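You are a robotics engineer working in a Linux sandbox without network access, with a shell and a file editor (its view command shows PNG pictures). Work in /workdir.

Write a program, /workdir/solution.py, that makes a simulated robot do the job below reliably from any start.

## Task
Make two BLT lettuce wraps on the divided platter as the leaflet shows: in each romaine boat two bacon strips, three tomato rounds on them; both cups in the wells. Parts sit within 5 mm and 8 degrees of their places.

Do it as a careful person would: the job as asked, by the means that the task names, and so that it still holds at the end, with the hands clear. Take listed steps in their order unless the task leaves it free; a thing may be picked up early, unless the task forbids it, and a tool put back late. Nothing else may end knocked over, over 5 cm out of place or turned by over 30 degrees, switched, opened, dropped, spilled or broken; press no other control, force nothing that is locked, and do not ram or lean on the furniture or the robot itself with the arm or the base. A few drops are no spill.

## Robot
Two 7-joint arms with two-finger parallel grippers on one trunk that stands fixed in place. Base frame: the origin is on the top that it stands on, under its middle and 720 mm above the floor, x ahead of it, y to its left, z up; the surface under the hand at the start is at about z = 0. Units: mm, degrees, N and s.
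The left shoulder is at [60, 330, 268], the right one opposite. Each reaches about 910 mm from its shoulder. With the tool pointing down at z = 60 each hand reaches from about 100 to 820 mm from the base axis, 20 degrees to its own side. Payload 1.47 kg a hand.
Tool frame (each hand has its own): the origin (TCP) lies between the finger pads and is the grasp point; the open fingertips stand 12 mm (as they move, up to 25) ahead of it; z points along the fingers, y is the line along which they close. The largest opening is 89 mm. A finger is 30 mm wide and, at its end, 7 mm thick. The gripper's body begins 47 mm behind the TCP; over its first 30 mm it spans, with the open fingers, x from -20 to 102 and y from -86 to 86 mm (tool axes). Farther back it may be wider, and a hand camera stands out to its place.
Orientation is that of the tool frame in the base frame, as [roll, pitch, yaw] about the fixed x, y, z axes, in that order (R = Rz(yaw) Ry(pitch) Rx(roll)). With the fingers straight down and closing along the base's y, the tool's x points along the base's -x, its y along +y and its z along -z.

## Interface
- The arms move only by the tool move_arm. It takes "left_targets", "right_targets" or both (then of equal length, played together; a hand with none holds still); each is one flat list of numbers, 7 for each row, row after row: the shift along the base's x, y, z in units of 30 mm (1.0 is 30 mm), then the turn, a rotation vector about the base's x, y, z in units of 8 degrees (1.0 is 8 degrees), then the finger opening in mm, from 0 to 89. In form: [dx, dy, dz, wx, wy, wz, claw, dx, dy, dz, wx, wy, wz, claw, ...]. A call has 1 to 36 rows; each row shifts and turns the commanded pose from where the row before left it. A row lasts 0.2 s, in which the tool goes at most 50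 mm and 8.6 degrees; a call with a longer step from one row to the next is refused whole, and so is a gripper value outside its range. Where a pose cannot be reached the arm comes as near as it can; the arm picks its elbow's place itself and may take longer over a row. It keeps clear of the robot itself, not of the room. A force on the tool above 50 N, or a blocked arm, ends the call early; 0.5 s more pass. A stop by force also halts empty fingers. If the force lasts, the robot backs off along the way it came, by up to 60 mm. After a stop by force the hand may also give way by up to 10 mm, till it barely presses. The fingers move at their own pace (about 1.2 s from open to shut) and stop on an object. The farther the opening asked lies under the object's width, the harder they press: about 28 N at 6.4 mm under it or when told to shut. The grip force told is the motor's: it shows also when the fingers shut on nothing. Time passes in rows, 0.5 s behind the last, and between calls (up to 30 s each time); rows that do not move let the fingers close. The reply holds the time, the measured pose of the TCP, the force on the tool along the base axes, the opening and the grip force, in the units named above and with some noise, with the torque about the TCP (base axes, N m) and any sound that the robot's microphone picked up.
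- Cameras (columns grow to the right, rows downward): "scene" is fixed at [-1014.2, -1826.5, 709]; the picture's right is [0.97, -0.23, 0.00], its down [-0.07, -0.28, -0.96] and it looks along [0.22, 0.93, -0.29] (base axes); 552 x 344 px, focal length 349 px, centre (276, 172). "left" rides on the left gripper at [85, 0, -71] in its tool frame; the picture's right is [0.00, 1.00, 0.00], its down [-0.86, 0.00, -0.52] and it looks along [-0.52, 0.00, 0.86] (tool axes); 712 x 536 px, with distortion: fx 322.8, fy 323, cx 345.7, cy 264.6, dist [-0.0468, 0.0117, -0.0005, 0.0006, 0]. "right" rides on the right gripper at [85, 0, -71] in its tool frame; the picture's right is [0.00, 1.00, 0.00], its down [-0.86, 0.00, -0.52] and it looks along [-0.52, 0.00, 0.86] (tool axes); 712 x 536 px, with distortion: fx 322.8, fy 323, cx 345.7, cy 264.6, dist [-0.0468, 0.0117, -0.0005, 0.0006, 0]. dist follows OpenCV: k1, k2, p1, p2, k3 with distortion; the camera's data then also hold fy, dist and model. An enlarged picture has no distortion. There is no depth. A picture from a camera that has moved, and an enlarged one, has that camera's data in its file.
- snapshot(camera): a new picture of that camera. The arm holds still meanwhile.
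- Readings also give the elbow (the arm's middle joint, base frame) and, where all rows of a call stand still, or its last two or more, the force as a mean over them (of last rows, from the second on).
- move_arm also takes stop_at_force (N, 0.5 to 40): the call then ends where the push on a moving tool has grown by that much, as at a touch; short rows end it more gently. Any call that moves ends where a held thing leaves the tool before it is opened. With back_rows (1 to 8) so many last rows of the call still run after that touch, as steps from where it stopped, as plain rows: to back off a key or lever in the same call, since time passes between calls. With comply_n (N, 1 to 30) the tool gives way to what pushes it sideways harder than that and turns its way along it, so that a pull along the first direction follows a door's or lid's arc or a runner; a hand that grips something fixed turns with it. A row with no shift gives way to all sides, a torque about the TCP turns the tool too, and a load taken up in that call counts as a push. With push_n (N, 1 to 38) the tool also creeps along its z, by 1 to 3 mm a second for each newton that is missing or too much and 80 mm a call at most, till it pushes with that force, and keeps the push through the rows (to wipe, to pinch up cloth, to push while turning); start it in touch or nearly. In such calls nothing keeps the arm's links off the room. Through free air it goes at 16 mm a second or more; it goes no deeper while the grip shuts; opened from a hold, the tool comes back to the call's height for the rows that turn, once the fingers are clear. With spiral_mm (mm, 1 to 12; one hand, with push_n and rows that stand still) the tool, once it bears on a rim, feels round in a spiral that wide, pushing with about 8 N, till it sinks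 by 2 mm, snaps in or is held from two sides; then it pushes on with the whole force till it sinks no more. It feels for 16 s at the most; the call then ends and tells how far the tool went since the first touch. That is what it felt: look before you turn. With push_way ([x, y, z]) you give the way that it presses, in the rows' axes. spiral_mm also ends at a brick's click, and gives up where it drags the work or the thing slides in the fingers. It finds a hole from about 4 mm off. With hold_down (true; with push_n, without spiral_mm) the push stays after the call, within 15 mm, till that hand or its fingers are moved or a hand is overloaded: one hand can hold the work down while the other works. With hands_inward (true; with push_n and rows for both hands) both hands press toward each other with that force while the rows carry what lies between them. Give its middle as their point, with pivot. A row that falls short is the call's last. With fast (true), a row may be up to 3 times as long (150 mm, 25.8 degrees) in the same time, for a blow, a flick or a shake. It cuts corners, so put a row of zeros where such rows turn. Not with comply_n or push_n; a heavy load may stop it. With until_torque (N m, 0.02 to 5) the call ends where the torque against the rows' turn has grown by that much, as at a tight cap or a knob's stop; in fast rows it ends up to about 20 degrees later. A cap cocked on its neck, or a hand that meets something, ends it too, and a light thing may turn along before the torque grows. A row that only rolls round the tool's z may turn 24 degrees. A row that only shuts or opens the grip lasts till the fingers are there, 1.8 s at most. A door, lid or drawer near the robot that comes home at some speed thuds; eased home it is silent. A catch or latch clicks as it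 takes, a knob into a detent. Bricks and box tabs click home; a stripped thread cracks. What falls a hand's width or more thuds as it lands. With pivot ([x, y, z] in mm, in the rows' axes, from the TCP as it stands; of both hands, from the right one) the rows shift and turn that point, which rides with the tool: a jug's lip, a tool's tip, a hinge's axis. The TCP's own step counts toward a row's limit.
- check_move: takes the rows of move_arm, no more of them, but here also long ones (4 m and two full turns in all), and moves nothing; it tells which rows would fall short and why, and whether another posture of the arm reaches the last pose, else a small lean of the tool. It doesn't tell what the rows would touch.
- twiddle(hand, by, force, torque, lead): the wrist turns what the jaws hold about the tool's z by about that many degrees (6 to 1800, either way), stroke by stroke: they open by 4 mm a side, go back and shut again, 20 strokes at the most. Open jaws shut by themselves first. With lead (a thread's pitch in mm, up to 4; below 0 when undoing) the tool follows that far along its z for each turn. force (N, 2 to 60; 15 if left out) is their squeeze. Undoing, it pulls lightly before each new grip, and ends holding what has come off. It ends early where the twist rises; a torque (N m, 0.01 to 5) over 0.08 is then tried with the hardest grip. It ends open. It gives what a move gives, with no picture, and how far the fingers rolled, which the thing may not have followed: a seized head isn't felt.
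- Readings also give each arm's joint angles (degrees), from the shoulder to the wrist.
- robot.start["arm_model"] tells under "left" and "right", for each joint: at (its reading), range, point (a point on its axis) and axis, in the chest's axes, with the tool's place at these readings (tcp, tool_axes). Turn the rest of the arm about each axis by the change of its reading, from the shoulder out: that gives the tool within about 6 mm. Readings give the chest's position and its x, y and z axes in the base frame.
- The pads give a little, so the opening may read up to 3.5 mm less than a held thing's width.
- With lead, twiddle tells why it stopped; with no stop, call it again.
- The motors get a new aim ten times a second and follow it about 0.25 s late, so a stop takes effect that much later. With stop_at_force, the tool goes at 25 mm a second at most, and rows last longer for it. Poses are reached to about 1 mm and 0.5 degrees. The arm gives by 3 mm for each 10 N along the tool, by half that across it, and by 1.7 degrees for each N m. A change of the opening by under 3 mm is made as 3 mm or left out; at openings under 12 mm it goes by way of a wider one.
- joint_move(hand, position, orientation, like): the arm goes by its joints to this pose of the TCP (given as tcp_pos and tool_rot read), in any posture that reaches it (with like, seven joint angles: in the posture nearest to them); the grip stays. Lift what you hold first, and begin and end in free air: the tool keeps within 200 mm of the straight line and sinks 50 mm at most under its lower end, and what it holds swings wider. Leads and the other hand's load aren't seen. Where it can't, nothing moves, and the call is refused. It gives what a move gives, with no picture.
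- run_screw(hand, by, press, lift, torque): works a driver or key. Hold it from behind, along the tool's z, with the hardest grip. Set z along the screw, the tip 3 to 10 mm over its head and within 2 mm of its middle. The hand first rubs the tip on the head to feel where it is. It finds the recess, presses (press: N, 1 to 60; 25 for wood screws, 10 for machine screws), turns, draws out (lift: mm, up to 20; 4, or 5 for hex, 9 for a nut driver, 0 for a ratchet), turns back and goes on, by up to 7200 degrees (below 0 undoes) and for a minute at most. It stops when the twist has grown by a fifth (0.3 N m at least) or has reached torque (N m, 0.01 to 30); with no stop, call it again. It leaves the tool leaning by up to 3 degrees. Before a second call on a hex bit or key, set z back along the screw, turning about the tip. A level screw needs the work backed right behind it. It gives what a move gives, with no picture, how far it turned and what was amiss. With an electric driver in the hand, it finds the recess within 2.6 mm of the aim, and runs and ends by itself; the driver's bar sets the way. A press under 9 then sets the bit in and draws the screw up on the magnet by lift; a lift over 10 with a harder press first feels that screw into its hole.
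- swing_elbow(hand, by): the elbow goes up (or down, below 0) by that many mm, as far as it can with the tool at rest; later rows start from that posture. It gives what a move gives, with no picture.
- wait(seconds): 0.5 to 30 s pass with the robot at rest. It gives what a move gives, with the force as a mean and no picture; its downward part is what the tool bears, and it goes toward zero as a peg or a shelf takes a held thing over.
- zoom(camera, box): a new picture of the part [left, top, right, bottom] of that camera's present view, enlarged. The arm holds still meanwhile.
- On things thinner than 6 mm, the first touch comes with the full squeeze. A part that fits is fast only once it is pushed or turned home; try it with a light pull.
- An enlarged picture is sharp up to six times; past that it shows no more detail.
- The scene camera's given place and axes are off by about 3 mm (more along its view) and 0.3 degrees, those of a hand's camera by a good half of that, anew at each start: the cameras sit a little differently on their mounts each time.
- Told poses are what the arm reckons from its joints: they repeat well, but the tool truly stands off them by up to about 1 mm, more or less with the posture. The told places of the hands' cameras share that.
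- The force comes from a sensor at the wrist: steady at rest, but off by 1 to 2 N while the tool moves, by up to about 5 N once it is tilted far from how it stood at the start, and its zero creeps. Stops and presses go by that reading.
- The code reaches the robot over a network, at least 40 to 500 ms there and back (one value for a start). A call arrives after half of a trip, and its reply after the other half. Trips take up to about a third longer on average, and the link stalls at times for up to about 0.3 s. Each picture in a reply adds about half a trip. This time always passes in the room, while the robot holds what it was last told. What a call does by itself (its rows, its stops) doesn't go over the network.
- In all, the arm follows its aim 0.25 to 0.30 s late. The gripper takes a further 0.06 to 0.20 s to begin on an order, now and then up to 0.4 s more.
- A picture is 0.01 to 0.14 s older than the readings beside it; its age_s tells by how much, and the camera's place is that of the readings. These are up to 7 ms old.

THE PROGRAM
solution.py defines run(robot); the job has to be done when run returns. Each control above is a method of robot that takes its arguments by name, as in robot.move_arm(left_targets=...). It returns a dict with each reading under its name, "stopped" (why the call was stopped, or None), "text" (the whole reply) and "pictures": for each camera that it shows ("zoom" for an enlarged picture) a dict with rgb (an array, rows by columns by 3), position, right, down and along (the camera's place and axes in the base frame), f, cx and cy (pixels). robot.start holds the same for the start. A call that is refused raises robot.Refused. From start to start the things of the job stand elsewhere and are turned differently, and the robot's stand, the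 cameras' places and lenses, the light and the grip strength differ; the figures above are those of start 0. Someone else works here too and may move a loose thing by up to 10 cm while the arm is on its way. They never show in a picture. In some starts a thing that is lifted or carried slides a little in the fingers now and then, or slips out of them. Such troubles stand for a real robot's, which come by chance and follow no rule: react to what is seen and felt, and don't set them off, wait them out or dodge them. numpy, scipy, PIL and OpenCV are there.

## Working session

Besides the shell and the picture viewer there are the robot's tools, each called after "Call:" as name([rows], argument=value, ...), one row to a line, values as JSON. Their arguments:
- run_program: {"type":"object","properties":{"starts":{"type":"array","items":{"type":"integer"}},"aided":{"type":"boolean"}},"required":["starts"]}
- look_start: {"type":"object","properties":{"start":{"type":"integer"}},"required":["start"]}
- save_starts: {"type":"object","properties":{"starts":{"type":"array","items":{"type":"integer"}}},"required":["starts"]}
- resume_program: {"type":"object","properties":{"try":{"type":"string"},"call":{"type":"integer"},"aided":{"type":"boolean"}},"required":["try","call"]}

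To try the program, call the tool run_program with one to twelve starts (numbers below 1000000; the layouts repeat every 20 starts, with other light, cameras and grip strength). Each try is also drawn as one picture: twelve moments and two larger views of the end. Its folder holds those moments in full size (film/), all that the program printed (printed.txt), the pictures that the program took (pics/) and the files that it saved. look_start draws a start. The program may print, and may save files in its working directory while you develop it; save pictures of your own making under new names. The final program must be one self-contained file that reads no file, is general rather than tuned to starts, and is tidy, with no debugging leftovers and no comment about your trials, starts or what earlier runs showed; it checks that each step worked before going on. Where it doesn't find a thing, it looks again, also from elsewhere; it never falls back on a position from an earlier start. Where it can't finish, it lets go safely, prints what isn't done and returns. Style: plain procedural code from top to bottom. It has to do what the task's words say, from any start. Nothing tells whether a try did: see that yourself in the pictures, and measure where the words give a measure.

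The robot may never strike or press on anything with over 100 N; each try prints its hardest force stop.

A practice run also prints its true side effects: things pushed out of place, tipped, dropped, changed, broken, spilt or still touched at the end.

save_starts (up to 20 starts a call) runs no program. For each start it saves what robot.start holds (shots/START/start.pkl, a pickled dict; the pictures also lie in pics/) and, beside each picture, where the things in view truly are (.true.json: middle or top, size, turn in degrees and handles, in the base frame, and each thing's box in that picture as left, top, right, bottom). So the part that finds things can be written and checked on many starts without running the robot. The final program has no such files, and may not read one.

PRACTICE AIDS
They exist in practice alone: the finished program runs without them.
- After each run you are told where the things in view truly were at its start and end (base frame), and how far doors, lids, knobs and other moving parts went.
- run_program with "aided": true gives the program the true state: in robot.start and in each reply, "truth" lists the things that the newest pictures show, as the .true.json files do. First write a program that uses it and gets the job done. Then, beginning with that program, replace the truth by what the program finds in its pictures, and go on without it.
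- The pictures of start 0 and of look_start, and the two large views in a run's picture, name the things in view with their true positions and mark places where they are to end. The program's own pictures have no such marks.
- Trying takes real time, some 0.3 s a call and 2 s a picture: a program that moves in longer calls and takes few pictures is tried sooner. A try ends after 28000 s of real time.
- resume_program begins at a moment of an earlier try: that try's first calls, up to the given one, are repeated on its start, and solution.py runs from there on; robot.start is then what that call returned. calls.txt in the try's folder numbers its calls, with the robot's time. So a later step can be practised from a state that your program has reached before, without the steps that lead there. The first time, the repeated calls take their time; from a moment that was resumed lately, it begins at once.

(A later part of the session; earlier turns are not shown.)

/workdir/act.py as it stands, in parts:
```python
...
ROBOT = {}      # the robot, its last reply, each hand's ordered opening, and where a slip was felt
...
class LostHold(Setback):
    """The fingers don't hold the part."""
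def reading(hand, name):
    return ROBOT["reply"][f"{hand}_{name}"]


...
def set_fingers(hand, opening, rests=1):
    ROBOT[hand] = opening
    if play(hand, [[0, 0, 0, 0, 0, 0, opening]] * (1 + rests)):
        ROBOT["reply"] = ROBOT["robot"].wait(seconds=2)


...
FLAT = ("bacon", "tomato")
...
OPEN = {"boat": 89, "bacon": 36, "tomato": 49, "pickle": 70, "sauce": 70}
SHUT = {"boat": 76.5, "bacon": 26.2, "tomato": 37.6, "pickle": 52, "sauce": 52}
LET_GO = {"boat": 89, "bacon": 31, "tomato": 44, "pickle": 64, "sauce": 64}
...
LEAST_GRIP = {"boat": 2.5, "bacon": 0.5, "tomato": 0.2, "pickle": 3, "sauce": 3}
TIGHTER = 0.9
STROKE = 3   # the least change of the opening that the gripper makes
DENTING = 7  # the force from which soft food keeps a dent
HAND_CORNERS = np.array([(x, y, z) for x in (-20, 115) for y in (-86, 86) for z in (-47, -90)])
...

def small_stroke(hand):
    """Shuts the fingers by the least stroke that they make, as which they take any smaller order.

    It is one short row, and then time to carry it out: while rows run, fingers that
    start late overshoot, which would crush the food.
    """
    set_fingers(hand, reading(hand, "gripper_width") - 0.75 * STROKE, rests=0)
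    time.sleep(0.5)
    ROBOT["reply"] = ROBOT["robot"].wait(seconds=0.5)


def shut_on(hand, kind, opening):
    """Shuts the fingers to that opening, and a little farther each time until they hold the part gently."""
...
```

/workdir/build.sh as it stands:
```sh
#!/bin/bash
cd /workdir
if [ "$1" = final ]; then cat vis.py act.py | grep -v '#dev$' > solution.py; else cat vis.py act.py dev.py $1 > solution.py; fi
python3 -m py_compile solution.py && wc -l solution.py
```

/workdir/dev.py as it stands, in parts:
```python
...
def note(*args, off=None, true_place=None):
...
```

```bash
cd /workdir && cat vis.py; cat dev.py; cat judge.py; cat ctx.sh
```

```text
"""Two BLT lettuce wraps on the divided platter, as the leaflet shows.

Each hand camera is first calibrated on the empty platter. Then boats, bacon,
tomatoes and cups go to their places in turn: find the part by its colour, fit
its outline, grip it gently, measure it in the hand, set it down, measure it again.

Lengths are in mm, angles in degrees, forces in N. A pose is a pair (position,
rotation matrix). A part's own x runs along its length, a boat's from stem to tip.
"""
import time

import cv2
import numpy as np
from scipy.optimize import least_squares
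from scipy.spatial.transform import Rotation


# ---------------------------------------------------------------- geometry

def turn(vector):
    return Rotation.from_rotvec(np.radians(vector)).as_matrix()


def turn_of(rot):
    return np.degrees(Rotation.from_matrix(rot).as_rotvec())


def wrap(angle):
    return (angle + 180) % 360 - 180


def heading_of(rot):
    return np.degrees(np.arctan2(rot[1, 0] - rot[0, 1], rot[0, 0] + rot[1, 1]))


def tilt_of(rot):
    return np.degrees(np.arccos(min(1.0, abs(rot[2, 2]))))


def level(position, heading=0.0):
    return np.array(position, float), turn([0, 0, heading])


def compose(outer, inner):
    return outer[0] + outer[1] @ inner[0], outer[1] @ inner[1]


def relative(frame, pose):
    return frame[1].T @ (pose[0] - frame[0]), frame[1].T @ pose[1]


def shifted(pose, change):
    return pose[0] + change[:3], turn(change[3:6]) @ pose[1]


def raised(pose, by):
    return pose[0] + [0, 0, by], pose[1]


def carried(pose, points):
    return np.asarray(points, float) @ pose[1].T + pose[0]


def ring(radius, z, count=40):
    angle = np.linspace(0, 2 * np.pi, count, endpoint=False)
    return np.c_[radius * np.cos(angle), radius * np.sin(angle), np.full(count, float(z))]


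def slab(length, width, corner, heights):
    arc = ring(corner, 0, 24) @ turn([0, 0, 7.5]).T
    arc[:, :2] += np.sign(arc[:, :2]) * [length / 2 - corner, width / 2 - corner]
    return np.vstack([arc + [0, 0, z] for z in heights])


# ---------------------------------------------------------------- the things

BOAT_SIDE = np.array([(-97.5, 10.3, -3), (-55, 37, 6), (-30, 41.5, 9.5), (0, 43.8, 11.5), (30, 44.3, 11),
                      (55, 42.8, 11), (70, 39.2, 10.5), (85, 25.7, 9), (98, 9.7, 4),
                      (-96, 10, -13), (-50, 24, -13), (0, 28, -13), (50, 26, -13), (75, 12, -13)])

# Points along the edge that the cameras see best: for the cups that is the inside of the rim,
# and for a "topping", a tomato round that lies on bacon, it is the bright top face.
SHAPE = {
    "platter": slab(226, 294, 15, [6]),
    "boat": np.vstack([BOAT_SIDE, BOAT_SIDE * [1, -1, 1]]),
    "bacon": slab(106.5, 25.4, 7, [-1.3, 1]),
    "tomato": np.vstack([ring(19, -4), ring(19.9, 0.8), ring(19.3, 4)]),
    "topping": ring(19.5, 4),
    "pickle": ring(24, 16.4),
    "sauce": np.vstack([ring(24.1, 15), ring(24.4, 8.6)]),
}
# How ragged that edge is (mm), and how far outside it the colour seems to end (pixels).
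RAGGED = {"platter": 0.4, "boat": 1.0, "bacon": 0.6, "tomato": 0.35, "topping": 0.35, "pickle": 0.35, "sauce": 0.35}
HALO = {"platter": 1.4, "boat": -0.3, "bacon": 0.4, "tomato": 0.1, "topping": 0, "pickle": -0.3, "sauce": 0.35}
# For the search: colour map, usual height of the middle, headings to try, the bands
# inside and outside the outline that are compared, and the least contrast between them.
TEMPLATE = {
    "platter": ("platter", 7, range(-88, 90, 4), (2, 8), (2, 8), 0.2),
    "boat": ("boat", 21, range(0, 180, 9), (4, 22), (3, 10), 0.4),
    "bacon": ("meat", 15, range(0, 180, 9), (2, 14), (2, 6), 0.35),
    "tomato": ("flesh", 12, [0], (3, 20), (2, 6), 0.3),
    "pickle": ("olive", 22, [0], (7, 24), (0, 6), 0.3),
    "sauce": ("sauce", 23, [0], (7, 24), (-1.5, 3.5), 0.3),
}


# ---------------------------------------------------------------- cameras

MOUNT = {"left": np.zeros(6), "right": np.zeros(6)}  # true mount less the told one
CAST = {"left": np.zeros(3), "right": np.zeros(3)}   # colour cast, as log ratios
CELL = 2.0                                           # mm per cell of a plan view


def tip_ahead(opening):
    """How far the fingertips stand ahead of the TCP."""
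    return np.sqrt(55 ** 2 - (opening / 2 - 8.985) ** 2) - 30.04


def in_camera(view, points):
    mount = MOUNT[view["hand"]]
    return ((points - view["camera"][0]) @ view["camera"][1] - mount[:3]) @ turn(mount[3:])


def project(view, points):
    q = in_camera(view, points)
    x, y = np.clip(q[:, :2] / np.maximum(q[:, 2:], 5), -1.8, 1.8).T
    k1, k2, p1, p2, k3 = view["dist"]
    r2 = x * x + y * y
    gain = 1 + r2 * (k1 + r2 * (k2 + r2 * k3))
    u = x * gain + 2 * p1 * x * y + p2 * (r2 + 2 * x * x)
    v = y * gain + 2 * p2 * x * y + p1 * (r2 + 2 * y * y)
    return np.c_[view["f"] * u + view["cx"], view["fy"] * v + view["cy"]] - 0.5


def blank_out(image, view, points):
    cv2.fillConvexPoly(image, cv2.convexHull(np.round(project(view, points)).astype(np.int32)), 0)


def make_view(picture, hand, tool_pose, opening):
    """A picture with its camera, and the mask of what the gripper doesn't hide."""
    axes = np.array([picture[name] for name in ("right", "down", "along")], float).T
    view = dict(picture, hand=hand, camera=(np.array(picture["position"], float), axes), maps={})
    view["log"] = np.log(cv2.GaussianBlur(picture["rgb"].astype(np.float32), (0, 0), 0.8) + 6)
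    free = np.ones(picture["rgb"].shape[:2], np.uint8)
    tip, half = tip_ahead(opening), opening / 2
    finger = [(half - 0.5, tip + 0.5), (half + 9, tip + 0.5), (half + 15, tip - 38), (half - 0.5, tip - 45)]
    link = [(half - 0.5, tip - 38), (half + 14, tip - 41), (half + 27, tip - 56), (8, -75), (66, -75)]
    for side in (-1, 1):
        for part in (finger, link):
            blank_out(free, view, carried(tool_pose, [(x, side * y, z) for x in (-16, 16) for y, z in part]))
    free[-48:] = 0
    view["free"] = cv2.erode(free, np.ones((5, 5), np.uint8), borderValue=0).astype(np.float32)
    return view


def without(view, things):
    """The view with what these things, pairs of kind and pose, hide taken out of sight."""
    free = view["free"].copy()
    for kind, pose in things:
        body = SHAPE[kind] + 4 * np.sign(SHAPE[kind]) * [1, 1, 0]
        blank_out(free, view, carried(pose, np.vstack([body, body * [0.8, 0.8, -1]])))
    return dict(view, free=free)


def sample(image, uv):
    uv = uv.astype(np.float32)
    return cv2.remap(image, uv[..., 0], uv[..., 1], cv2.INTER_LINEAR)


def ramp(value, low, high):
    return np.clip((value - low) / (high - low), 0, 1)


def colour_map(view, name):
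    """A picture that is high where the colour is that of the named thing."""
    if name not in view["maps"]:
        r, g, b = np.moveaxis(view["log"] - CAST[view["hand"]].astype(np.float32), 2, 0)
        red = r - g - np.maximum(g - b, 0) / 2
        if name == "platter":
            image = 1.5 * ramp(b - r, -0.9, 0.3)
        elif name == "boat":
            image = ramp(np.minimum(g - r + (g - b) / 2, 4 * (g - r)), 0.25, 1.1)
        elif name == "bacon":
            image = ramp(red, 0.0, 0.45)
        elif name == "meat":
            image = ramp(r - g - abs(g - b - 0.05), 0.1, 0.3) * ramp(r - b, 1.0, 0.75)
        elif name == "tomato":
            image = 1.3 * ramp(red, 0.0, 0.8)
        elif name == "topping":
            image = r + (r - g) / 4
        elif name == "flesh":
            image = ramp(np.minimum(r - b, 1.4 * (r - g)), 0.5, 0.85)
        elif name == "pickle":
            image = -b / 1.5
        elif name == "olive":
            image = ramp(g - b, 0.35, 0.55) * ramp(abs(r - g), 0.25, 0.12)
        elif name == "sauce":
            image = 0.75 * (r - 3.5) * ramp(r - b, -0.1, 0.15) * ramp(np.maximum(r - g, g - b), 0.55, 0.3)
        elif name == "green":
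            image = g - r
        else:  # wood
            image = ramp(r - g, 0.04, 0.08)
        view["maps"][name] = image.astype(np.float32)
    return view["maps"][name]


def plan_view(view, height):
    """A grid on a level plane under the camera, its pixels, and where it is in good sight."""
    camera = view["camera"][0]
    reach = 1.3 * (camera[2] - height)
    xs = np.arange(max(60, camera[0] - reach), camera[0] + reach / 2, CELL)
    ys = np.arange(camera[1] - reach, camera[1] + reach, CELL)
    grid = np.stack(np.meshgrid(xs, ys, indexing="ij"), -1)
    uv = project(view, np.c_[grid.reshape(-1, 2), np.full(grid.size // 2, height)]).reshape(grid.shape)
    steep = np.linalg.norm(grid - camera[:2], axis=2) < reach
    return grid, uv, (sample(view["free"], uv) * steep).astype(np.float32)


def depth_inside(kind, heading, margin=16):
    """A plan of the thing: for each cell, how deep it lies inside the outline."""
    half = int((np.linalg.norm(SHAPE[kind][:, :2], axis=1).max() + margin) / CELL)
    corners = (SHAPE[kind] @ turn([0, 0, heading]).T)[:, 1::-1] / CELL + half
    body = np.zeros((2 * half + 1, 2 * half + 1), np.uint8)
    cv2.fillConvexPoly(body, cv2.convexHull(np.round(corners * 16).astype(np.int32)), 1, shift=4)
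    return CELL * (cv2.distanceTransform(body, cv2.DIST_L2, 5) - cv2.distanceTransform(1 - body, cv2.DIST_L2, 5))


def mean_under(image, mask):
    kernel = (mask / mask.sum()).astype(np.float32)
    return cv2.filter2D(image.astype(np.float32), -1, kernel, borderType=cv2.BORDER_CONSTANT)


def clutter_plan(view, height):
    """A plan that is 0 on bare, plain surfaces and 1 on things, edges and what is out of sight."""
    grid, uv, free = plan_view(view, height)
    slopes = np.gradient(cv2.GaussianBlur(sample(view["log"], uv), (0, 0), 0.7), CELL, axis=(0, 1))
    clutter = ramp(np.hypot(*slopes).max(axis=2), 0.025, 0.06)
    for name in ("boat", "meat", "flesh", "olive"):
        clutter = np.maximum(clutter, ramp(sample(colour_map(view, name), uv), 0.3, 0.7))
    return grid, uv, np.maximum(clutter, 1 - free).astype(np.float32)


# ---------------------------------------------------------------- finding and measuring

def stem_first(view, pose):
    """Turns a boat's rough pose round if its pale stem lies at the wrong end."""
    points = np.array([(x, y, -10) for x in range(45, 85, 4) for y in (-8, -5, 5, 8)])
    green = []
    for end in (1, -1):
        uv = project(view, carried(pose, points * [end, 1, 1]))[None]
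        values = sample(colour_map(view, "green"), uv)[sample(view["free"], uv) > 0.9]
        green.append(np.median(values) if len(values) > 8 else 0.18)
    if green[0] < green[1]:
        pose = pose[0], turn([0, 0, 180]) @ pose[1]
    return compose(pose, level([-5, 0, 0]))


def search(kind, view, ignored=()):
    """Rough poses of the things of that kind in one picture, best first."""
    name, height, headings, inner, outer, least = TEMPLATE[kind]
    colour = colour_map(view, name).copy()
    for pose in ignored:
        blank_out(colour, view, carried(pose, SHAPE[kind] * [1.05, 1.12, 1]))
    grid, uv, free = plan_view(view, height + SHAPE[kind][:, 2].max())
    image = sample(colour, uv) * free
    best, best_heading = np.zeros(free.shape), np.zeros(free.shape)
    for heading in headings:
        depth = depth_inside(kind, heading)
        if kind == "boat":
            depth = (depth + depth[::-1, ::-1]) / 2
        means = []
        for band in ((depth > inner[0]) & (depth <= inner[1]), (-depth > outer[0]) & (-depth <= outer[1])):
            share = mean_under(free, band)
            means.append(np.where(share > 0.6, mean_under(image, band) / np.maximum(share, 0.6), np.nan))
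        contrast = np.nan_to_num(means[0] - means[1])
        best_heading[contrast > best] = heading
        best = np.maximum(best, contrast)
    found = []
    while best.max() > least and len(found) < 14:
        cell = np.unravel_index(best.argmax(), best.shape)
        pose = level([*grid[cell], height], best_heading[cell])
        found.append(stem_first(view, pose) if kind == "boat" else pose)
        local = (grid - grid[cell]) @ pose[1][:2, :2]
        best[np.all(abs(local) < 1.7 * SHAPE[kind][:, :2].max(axis=0), axis=2)] = 0
    return found


def outline(view, kind, pose, count):
    """Points along a thing's outline, in its own frame, and the outward directions in the picture."""
    q = in_camera(view, carried(pose, SHAPE[kind]))
    shape, flat = SHAPE[kind], (q[:, :2] / np.maximum(q[:, 2:], 5)).astype(np.float32)
    if kind == "sauce":  # it shows through the cup's mouth: of the two rings, the inner point counts
        spread = np.linalg.norm(flat - flat.mean(axis=0), axis=1)
        inner = spread <= np.roll(spread, len(shape) // 2)
        shape, flat = shape[inner], flat[inner]
    corners = shape[cv2.convexHull(flat, returnPoints=False)[:, 0]]
    corners = np.vstack([corners, corners[:1]])
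    run = np.r_[0, np.cumsum(np.linalg.norm(np.diff(corners[:, :2], axis=0), axis=1) + 1e-3)]
    at = (np.arange(count) + 0.5) * run[-1] / count
    before, points, after = [np.column_stack([np.interp((at + d) % run[-1], run, c) for c in corners.T])
                             for d in (-1.5, 0, 1.5)]
    along = project(view, carried(pose, after)) - project(view, carried(pose, before))
    return points, along[:, ::-1] * [1, -1] / (np.linalg.norm(along, axis=1, keepdims=True) + 1e-6)


def find_edges(view, kind, pose, reach, halo):
    """Looks up to `reach` mm to both sides of the outline for where the thing's colour ends."""
    points, outward = outline(view, kind, pose, 120 if kind in ("platter", "boat", "bacon") else 72)
    scale = view["f"] / np.maximum(in_camera(view, carried(pose, points))[:, 2], 50)
    uv = project(view, carried(pose, points)) + outward * halo
    span = np.maximum(reach * scale, 2.5)[:, None]
    steps = np.arange(-int(2 * span.max()) - 5, int(2 * span.max()) + 6) / 2
    where = uv[:, None] + outward[:, None] * steps[None, :, None]
    profile, free = sample(colour_map(view, kind), where), sample(view["free"], where) > 0.99
    steps, free = steps[3:-3], free[:, :-6] & free[:, 6:]
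    drop = free * (profile[:, :-6] + profile[:, 1:-5] - profile[:, 5:-1] - profile[:, 6:]) / 2
    peak = (drop >= np.roll(drop, 1, 1)) & (drop >= np.roll(drop, -1, 1)) & (abs(steps) < span)
    peak &= np.roll(free, 1, 1) & np.roll(free, -1, 1)
    best = np.argmax(drop * peak * (1 - 0.5 * (steps / span) ** 2), axis=1).clip(1, len(steps) - 2)
    rows = np.arange(len(points))
    before, top, after = drop[rows, best - 1], drop[rows, best], drop[rows, best + 1]
    offset = steps[best] + 0.25 * ((before - after) / np.minimum(before - 2 * top + after, -1e-4)).clip(-1, 1)
    weight = ramp(top, 0.05, 0.2) * peak[rows, best]
    seen = free[:, len(steps) // 2]
    return dict(view=view, points=points[seen], outward=outward[seen], scale=scale[seen],
                uv=(uv + outward * offset[:, None])[seen], weight=weight[seen])


def misses(all_edges, pose, halo):
    """How far, in mm, the edges found lie outside the outline."""
    return np.concatenate([
        (np.sum((e["uv"] - project(e["view"], carried(pose, e["points"]))) * e["outward"], axis=1) - halo) / e["scale"]
        for e in all_edges])


def fit(kind, pose, views, doubt, reaches=(8, 4, 2.5, 2), with_mount=False):
    """Refines a pose by the thing's outline; `doubt` is how far each of its six numbers may be off.

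    With `with_mount` the camera's mount is fitted too. Returns the pose and the
    share of the outline in sight that met an edge.
    """
    doubt = np.r_[doubt, 1.2, [2, 2, 2, 0.2, 0.2, 0.2] if with_mount else []]
    change = np.zeros(len(doubt))

    def halo(change):
        return HALO[kind] + np.clip(change[6], -1.6, 1.6)

    def off(change):
        if with_mount:
            MOUNT[views[0]["hand"]] = change[7:]
        return misses(edges, shifted(pose, change), halo(change))

    def errors(change):
        scaled = off(change) / max(RAGGED[kind], reach / 5)
        return np.r_[np.sign(scaled) * np.sqrt(np.log1p(scaled ** 2)) * weight / 2, change / doubt]

    for reach in reaches:
        edges = [find_edges(view, kind, shifted(pose, change), reach, halo(change)) for view in views]
        weight = np.concatenate([e["weight"] for e in edges])
        if len(weight) < 15:
            return pose, 0.0
        change = least_squares(errors, change, x_scale=doubt, max_nfev=8).x
    good = (abs(off(change)) < 2 * RAGGED[kind] + 0.3) & (weight > 0.3)
    return shifted(pose, change), float(good.mean())


import pickle as _pk, time as _tm
_D = dict(n=0, truth=[], all={})
_NAME = {'boat': 'romaine boat', 'bacon': 'crisp bacon strip', 'tomato': 'roma tomato round', 'pickle': 'pickle cup', 'sauce': 'special sauce cup', 'platter': 'divided platter'}
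def _f(a):
    if isinstance(a, tuple) and len(a) == 2 and np.shape(a[1]) == (3, 3):
        return '%s h%.0f t%.0f' % (_f(a[0]), heading_of(a[1]), tilt_of(a[1]))
    if isinstance(a, (np.ndarray, list)):
        return '[' + ' '.join(('%.1f' if len(a) != 7 else '%.0f') % x for x in a) + ']'
    return '%.2f' % a if isinstance(a, (float, np.floating)) else str(a)
def note(*args, off=None, true_place=None):
    s = '%6.1f #%d ' % (ROBOT['reply']['t'], _D['n']) + ' '.join(_f(a) for a in args)
    T = [t for t in _D['truth'] if off and t['name'] == _NAME[off[0]]]
    if T:
        t = min(T, key=lambda t: np.linalg.norm(off[1][0] - t['centre']))
        s += ' | err %s t%d' % (_f(off[1][0] - t['centre']), t['tilt'])
        P = [p for p in _D['truth'] if p['name'] == 'divided platter']
        if true_place and P:
            s += ' TRUE %s y%.0f' % (_f(relative(level(P[0]['centre'], P[0]['yaw'] + 90), level(t['centre']))[0] - true_place), t['yaw'])
    open('log.txt', 'a').write(s + '\n')
def keep(o, hand):
    _D['n'] += 1; _D['truth'] = o.get('truth', [])
    p = dict(o['pictures'][hand]); p['rgb'] = cv2.imencode('.png', p['rgb'])[1]
    _pk.dump(dict(pic=p, hand=hand, tool=tool(hand), w=reading(hand, 'gripper_width'), truth=_D['truth'], mount=MOUNT[hand], cast=CAST[hand], platter=PLATTER.get(hand)), open('k%03d.pkl' % _D['n'], 'wb'))
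def final():
    note('END cpu %.0f' % _tm.process_time())
_print = print
def print(*a):
    _print(*a); note('PRINT', *a)
"""judge.py: paste-free judge from the last dev pictures / logs: prints worst true offsets from log"""
import sys,glob,re,numpy as np
for run in sorted(glob.glob('runs/%s_*'%sys.argv[1])):
    log=open(run+'/log.txt').read(); last={}
    for m in re.finditer(r'placed (\w+) (\(.*?\)) .* TRUE \[(.*?)\] y(-?\d+)',log): last[m.group(1),m.group(2)]=(np.hypot(*map(float,m.group(3).split()[:2])),int(m.group(4)))
    w={}
    for (k,p),(d,y) in last.items(): w[k]=max(w.get(k,0),float(round(d,1)))
    print(run[5:],len(last),w,'slips',log.count('slip felt'),'drags',log.count('DRAG'),[l.split('PRINT ')[1][:60] for l in log.split('\n') if 'PRINT' in l])
#!/bin/bash
# ctx.sh run [before] [after]
grep -v -E "follow|seen .* 0\.[0-4][0-9] |seen .*True" runs/$1/log.txt | grep -E -B${2:-6} -A${3:-1} "PRINT|DRAG|slip" | sed -E 's/ +/ /g' | cut -c1-150
```

```bash
cd /workdir && ls runs | tail -22 | tr '\n' ' '; ls runs/040_* -d | head -3; ls $(ls -d runs/040_* | head -1) | head -20; cat exg.py; grep -n -A14 "^def shut_on" act_v4.py; grep -n "^SHUT\|^LEAST_GRIP" act_v4.py
```

```text
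040_start26 040_start32 040_start46 041_start211 042_start203 042_start211 042_start215 042_start26 042_start32 042_start46 043_start203 043_start211 043_start32 043_start46 044_start203 044_start211 044_start32 044_start46 045_start203 045_start211 045_start32 045_start46 runs/040_start203
runs/040_start211
runs/040_start215
calls.txt
ev.txt
film
film.png
log.txt
pics
printed.txt
solution.py

def run(robot):
    import collections
    ROBOT.update(robot=robot, reply=robot.start, left=89, right=89, slip=None)
    hand = 'right'
    park('left')
    strips = {}
    for y in (-250, -450):
        travel(hand, (np.array([400, y, 300.]), pointing_down(180, 15)))
        for t in robot.snapshot(camera=hand)['truth']:
            if t['name'] == 'crisp bacon strip' and t['tilt'] < 2 and radius(hand, np.array(t['centre'])) > 230:
                strips[tuple(np.round(np.array(t['centre'][:2]) / 30))] = t
    k = 0; fs = []; slow = 0
    log = open('ev.txt', 'a')
    for t in list(strips.values()):
        if k >= 270: break
        yaw = min((t['yaw'] + 90, t['yaw'] + 270), key=lambda y: abs(twist(hand, (np.array(t['centre']), pointing_down(y)))))
        g = np.array(t['centre'], float), pointing_down(yaw)
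        travel(hand, (np.r_[g[0][:2], 130], g[1]))
        move(hand, with_tips_at(g, 40, 30), opening=40, step=20)
        move(hand, with_tips_at(g, 40, 12), step=1, touch=2)
        move(hand, raised(tool(hand), 1.0))
        for _ in range(100):
            if k >= 270: break
            k += 1; seq = []
            if _ == 0: home = tool(hand)
            for a, rests in ((36, 0), (32.2, 1), (0, 0), (0, 0)):
                t0 = ROBOT['reply']['t']; s = False
                if a:
                    ROBOT[hand] = a; s = play(hand, [[0, 0, 0, 0, 0, 0, a]] * (1 + rests))
                else:
                    small_stroke(hand); s = ROBOT['reply']['stopped']
                seq.append((reading(hand, 'gripper_width'), reading(hand, 'finger_force'), bool(s), round(ROBOT['reply']['t'] - t0, 1)))
            if k % 10 == 0:
                g0 = tool(hand)
                move(hand, raised(g0, 6), step=2); seq.append((reading(hand, 'gripper_width'), reading(hand, 'finger_force'), bool(ROBOT['slip'] is not None), 0))
                move(hand, home, step=2)
            log.write(str(seq) + '\n')
            fs.append(seq[-1][1])
            if any(q[2] for q in seq) or abs(seq[-1][0] - 26.7) > 0.7 or seq[-1][1] > 5:
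                _print('event', k, seq)
                robot.wait(seconds=3)
                break
        set_fingers(hand, 40); rise(hand, 100)
    log.close()
    _print(len(strips), k, np.percentile(fs, [0, 2, 10, 50, 90, 100]))
486:def shut_on(hand, kind, opening):
487-    """Shuts the fingers to that opening, and farther in small steps until they press on the part."""
488-    for opening in opening - TIGHTER * np.arange(5):
489-        set_fingers(hand, opening + 4)  # this centres the part, so that the last stroke is short and soft
490-        for _ in range(2):
491-            set_fingers(hand, opening, rests=3)
492-            note("grip", kind, opening, reading(hand, "gripper_width"), reading(hand, "finger_force"))  #dev
493-            if reading(hand, "finger_force") >= LEAST_GRIP[kind]:
494-                return
495-    raise LostHold(f"the fingers have no proper hold on the {kind}")
496-
497-
498-def pick_up(hand, kind, pose, view, tried, lost_holds):
499-    """Grips a part, with the hand turned otherwise than in `tried`. Returns its pose in the tool frame."""
500-    yaw = choose_yaw(hand, kind, pose, view, tried)
301:SHUT = {"boat": 76.5, "bacon": 26, "tomato": 37.6, "pickle": 52, "sauce": 52}
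304:LEAST_GRIP = {"boat": 2.5, "bacon": 0.5, "tomato": 0.2, "pickle": 3, "sauce": 3}
```

```bash
cd /workdir && awk '/^def run\(robot\)/{n++} n==2' runs/040_start203/solution.py; head -12 runs/040_start203/ev.txt | cut -c1-220
```

```text
def run(robot):
    import collections
    ROBOT.update(robot=robot, reply=robot.start, left=89, right=89, slip=None)
    hand = 'right'
    def go(a, n=1):
        ROBOT[hand] = a
        s = play(hand, [[0, 0, 0, 0, 0, 0, a]] * n)
        return reading(hand, 'gripper_width'), reading(hand, 'finger_force'), bool(s)
    park('left')
    strips = {}
    for y in (-250, -450):
        travel(hand, (np.array([400, y, 300.]), pointing_down(180, 15)))
        for t in robot.snapshot(camera=hand)['truth']:
            if t['name'] == 'crisp bacon strip' and t['tilt'] < 2 and radius(hand, np.array(t['centre'])) > 230:
                strips[tuple(np.round(np.array(t['centre'][:2]) / 30))] = t
    count = collections.Counter(); events = collections.Counter(); k = 0
    log = open('ev.txt', 'a')
    for t in list(strips.values()) * 3:
        if k >= 480: break
        yaw = min((t['yaw'] + 90, t['yaw'] + 270), key=lambda y: abs(twist(hand, (np.array(t['centre']), pointing_down(y)))))
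        g = np.array(t['centre'], float), pointing_down(yaw)
        travel(hand, (np.r_[g[0][:2], 130], g[1]))
        move(hand, with_tips_at(g, 40, 30), opening=40, step=20)
        move(hand, with_tips_at(g, 40, 12), step=1, touch=2)
        move(hand, raised(tool(hand), 1.0))
        W = t.get('W', 27.0)
        go(W + 7, 2)
        if 'W' in t:
            for W in np.arange(25, 12, -0.5):
                go(W + 6); go(W + 2); w, f, s = go(W + 0.3, 2)
                if f > 1.5 or s: break
            else:
                rise(hand, 100); continue
        t['W'] = W
        while k < 480:
            m = k % 4; k += 1
            pre, asked = [(3, -1), (2, -1), (2, 0.3), (9, -1)][m]
            w0, f0, s0 = go(W + pre)
            t0 = ROBOT['reply']['t']
            w, f, s = go(W + asked)
            count[m] += 1
            log.write('%d %.1f %.1f %.1f %.1f %.1f %d %.2f\n' % (m, W, w0, f0, w, f, s, ROBOT['reply']['t'] - t0))
            if s or s0 or abs(w - W) > 1.2:
                events[m] += 1
                _print('event', k, 'm', m, W, 'pre', w0, f0, s0, 'end', w, f, s, round(ROBOT['reply']['t'] - t0, 1))
                robot.wait(seconds=3)
                break
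        go(40, 2); rise(hand, 100)
    log.close()
    _print(len(strips), dict(count), dict(events))
0 27.0 30.4 0.0 26.8 0.6 0 1.30
1 27.0 29.6 0.1 26.8 1.7 0 1.70
2 27.0 29.6 0.1 26.8 0.8 0 1.70
3 27.0 35.9 0.1 26.8 1.7 0 1.50
0 27.0 29.6 0.1 26.8 2.5 0 1.70
1 27.0 29.6 0.0 26.8 3.0 0 1.70
2 27.0 29.6 0.1 26.8 0.7 0 1.70
3 27.0 35.9 0.0 26.8 2.1 0 1.50
0 27.0 29.6 0.1 26.8 2.6 0 1.70
1 27.0 29.6 0.1 26.8 2.8 0 1.70
2 27.0 29.6 0.0 26.8 0.8 0 1.70
3 27.0 35.9 0.2 26.8 2.3 0 1.40
```

```bash
cd /workdir && cat runs/045_*/printed.txt | grep event | cut -c1-170 | head -24
```

```text
event 96 [(35.9, 0.0, False, 1.4), (32.0, 0.0, False, 1.3), (28.9, 0.1, False, 3.6), (26.0, 10.4, False, 3.7)]
event 99 [(35.6, 0.1, False, 1.4), (32.5, 0.0, False, 1.4), (29.6, 0.0, False, 3.6), (26.5, 8.9, False, 3.6)]
event 206 [(35.6, 0.1, False, 1.4), (32.5, 0.1, False, 1.4), (29.6, 0.0, False, 3.6), (26.0, 8.6, False, 3.2)]
event 23 [(35.7, 0.1, False, 1.2), (32.8, 0.6, False, 1.3), (30.9, 0.1, False, 3.7), (27.5, 0.1, False, 3.4)]
event 43 [(35.9, 0.1, False, 1.3), (31.9, 0.0, False, 1.3), (28.8, 0.1, False, 3.5), (25.2, 9.6, False, 3.1)]
event 51 [(35.7, 0.1, False, 1.2), (31.5, 0.0, False, 1.4), (28.8, 0.1, False, 3.4), (25.6, 0.1, False, 3.5)]
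event 55 [(35.7, 0.0, False, 1.4), (32.3, 0.1, False, 1.4), (29.6, 0.1, False, 3.5), (26.0, 9.5, False, 3.5)]
event 52 [(36.0, 0.1, False, 1.9), (32.0, 0.0, False, 1.2), (28.8, 0.0, False, 3.5), (26.0, 10.0, False, 2.9)]
event 166 [(36.0, 0.1, False, 1.3), (32.0, 0.1, False, 1.2), (28.8, 0.1, False, 3.4), (25.5, 8.8, False, 3.4)]
event 178 [(36.0, 0.0, False, 1.3), (32.0, 0.0, False, 1.2), (28.8, 0.1, False, 3.4), (25.5, 9.0, False, 3.1)]
event 47 [(36.0, 0.0, False, 1.3), (32.0, 0.1, False, 1.0), (28.8, 0.0, False, 3.0), (24.8, 10.0, False, 3.0)]
event 76 [(35.6, 0.1, False, 1.0), (32.8, 0.4, False, 1.1), (30.8, 0.1, False, 3.2), (27.6, 0.2, False, 2.9)]
event 88 [(36.0, 0.1, False, 1.1), (32.0, 0.2, False, 1.0), (28.8, 0.0, False, 3.1), (25.6, 7.1, False, 3.1)]
```

```bash
cd /workdir && cat runs/040_*/ev.txt | awk '{n[$1]++; if ($6>6.5) h[$1]++; if ($7>0) s[$1]++; if ($6<0.5) l[$1]++} END {for (m in n) print m, n[m], "hard", h[m]+0, "stopped", s[m]+0, "light", l[m]+0}'; cat runs/040_*/ev.txt | awk '$6>6.5 || $7>0' | head -30
```

```text
0 720 hard 3 stopped 3 light 9
1 720 hard 0 stopped 1 light 12
2 720 hard 3 stopped 0 light 77
3 720 hard 3 stopped 4 light 9
3 27.0 35.9 0.1 26.8 0.0 1 2.10
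0 27.0 29.6 0.0 28.9 0.7 1 1.90
0 27.0 29.6 0.1 26.0 0.1 1 1.80
0 27.0 29.6 0.0 26.5 10.9 0 1.60
3 27.0 35.9 0.1 32.3 1.0 1 2.20
0 27.0 29.6 0.1 23.1 15.9 0 1.60
3 24.0 33.2 0.1 22.9 8.5 0 1.50
2 24.0 26.5 0.0 22.9 8.5 0 1.50
2 24.0 26.5 0.0 22.9 9.1 0 1.60
2 24.0 26.5 0.0 22.9 8.5 0 1.60
3 27.0 36.0 0.0 25.3 15.3 0 1.70
0 27.0 29.5 0.0 35.2 0.7 1 1.80
3 27.0 36.0 0.1 30.5 1.8 1 2.10
3 27.0 36.0 0.1 28.0 1.6 1 2.00
0 23.0 24.5 5.0 24.5 7.8 0 1.70
3 22.0 31.2 0.2 21.5 10.2 0 1.30
1 27.0 29.6 0.0 25.6 0.1 1 1.70
```

```bash
cd /workdir && python3 - <<'E'
s=open('act.py').read()
a=s.index('def small_stroke'); b=s.index('def pick_up')
s=s[:a]+'''def shut_on(hand, kind, opening):
    """Shuts the fingers to that opening, and a little farther each time until they hold the part gently."""
    for opening in opening - TIGHTER * np.arange(5):
        set_fingers(hand, opening + 4)  # this centres the part, so that the last stroke is short and soft
        set_fingers(hand, opening, rests=0)
        ROBOT["reply"] = ROBOT["robot"].wait(seconds=1.2)
        note("grip", kind, opening, reading(hand, "gripper_width"), reading(hand, "finger_force"))  #dev
        if LEAST_GRIP[kind] <= reading(hand, "finger_force") < (DENTING if kind in FLAT else np.inf):
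            return
    raise LostHold(f"the fingers have no proper hold on the {kind}")


'''+s[b:]
s=s.replace('STROKE = 3   # the least change of the opening that the gripper makes\n','')
s=s.replace('"bacon": 26.2, "tomato": 37.6','"bacon": 26, "tomato": 37.6')
open('act.py','w').write(s)
v=open('vis.py').read().replace('import time\n\n','')
open('vis.py','w').write(v)
E
./build.sh; grep -n "STROKE\|time\." act.py vis.py
```

```text
1190 solution.py
```

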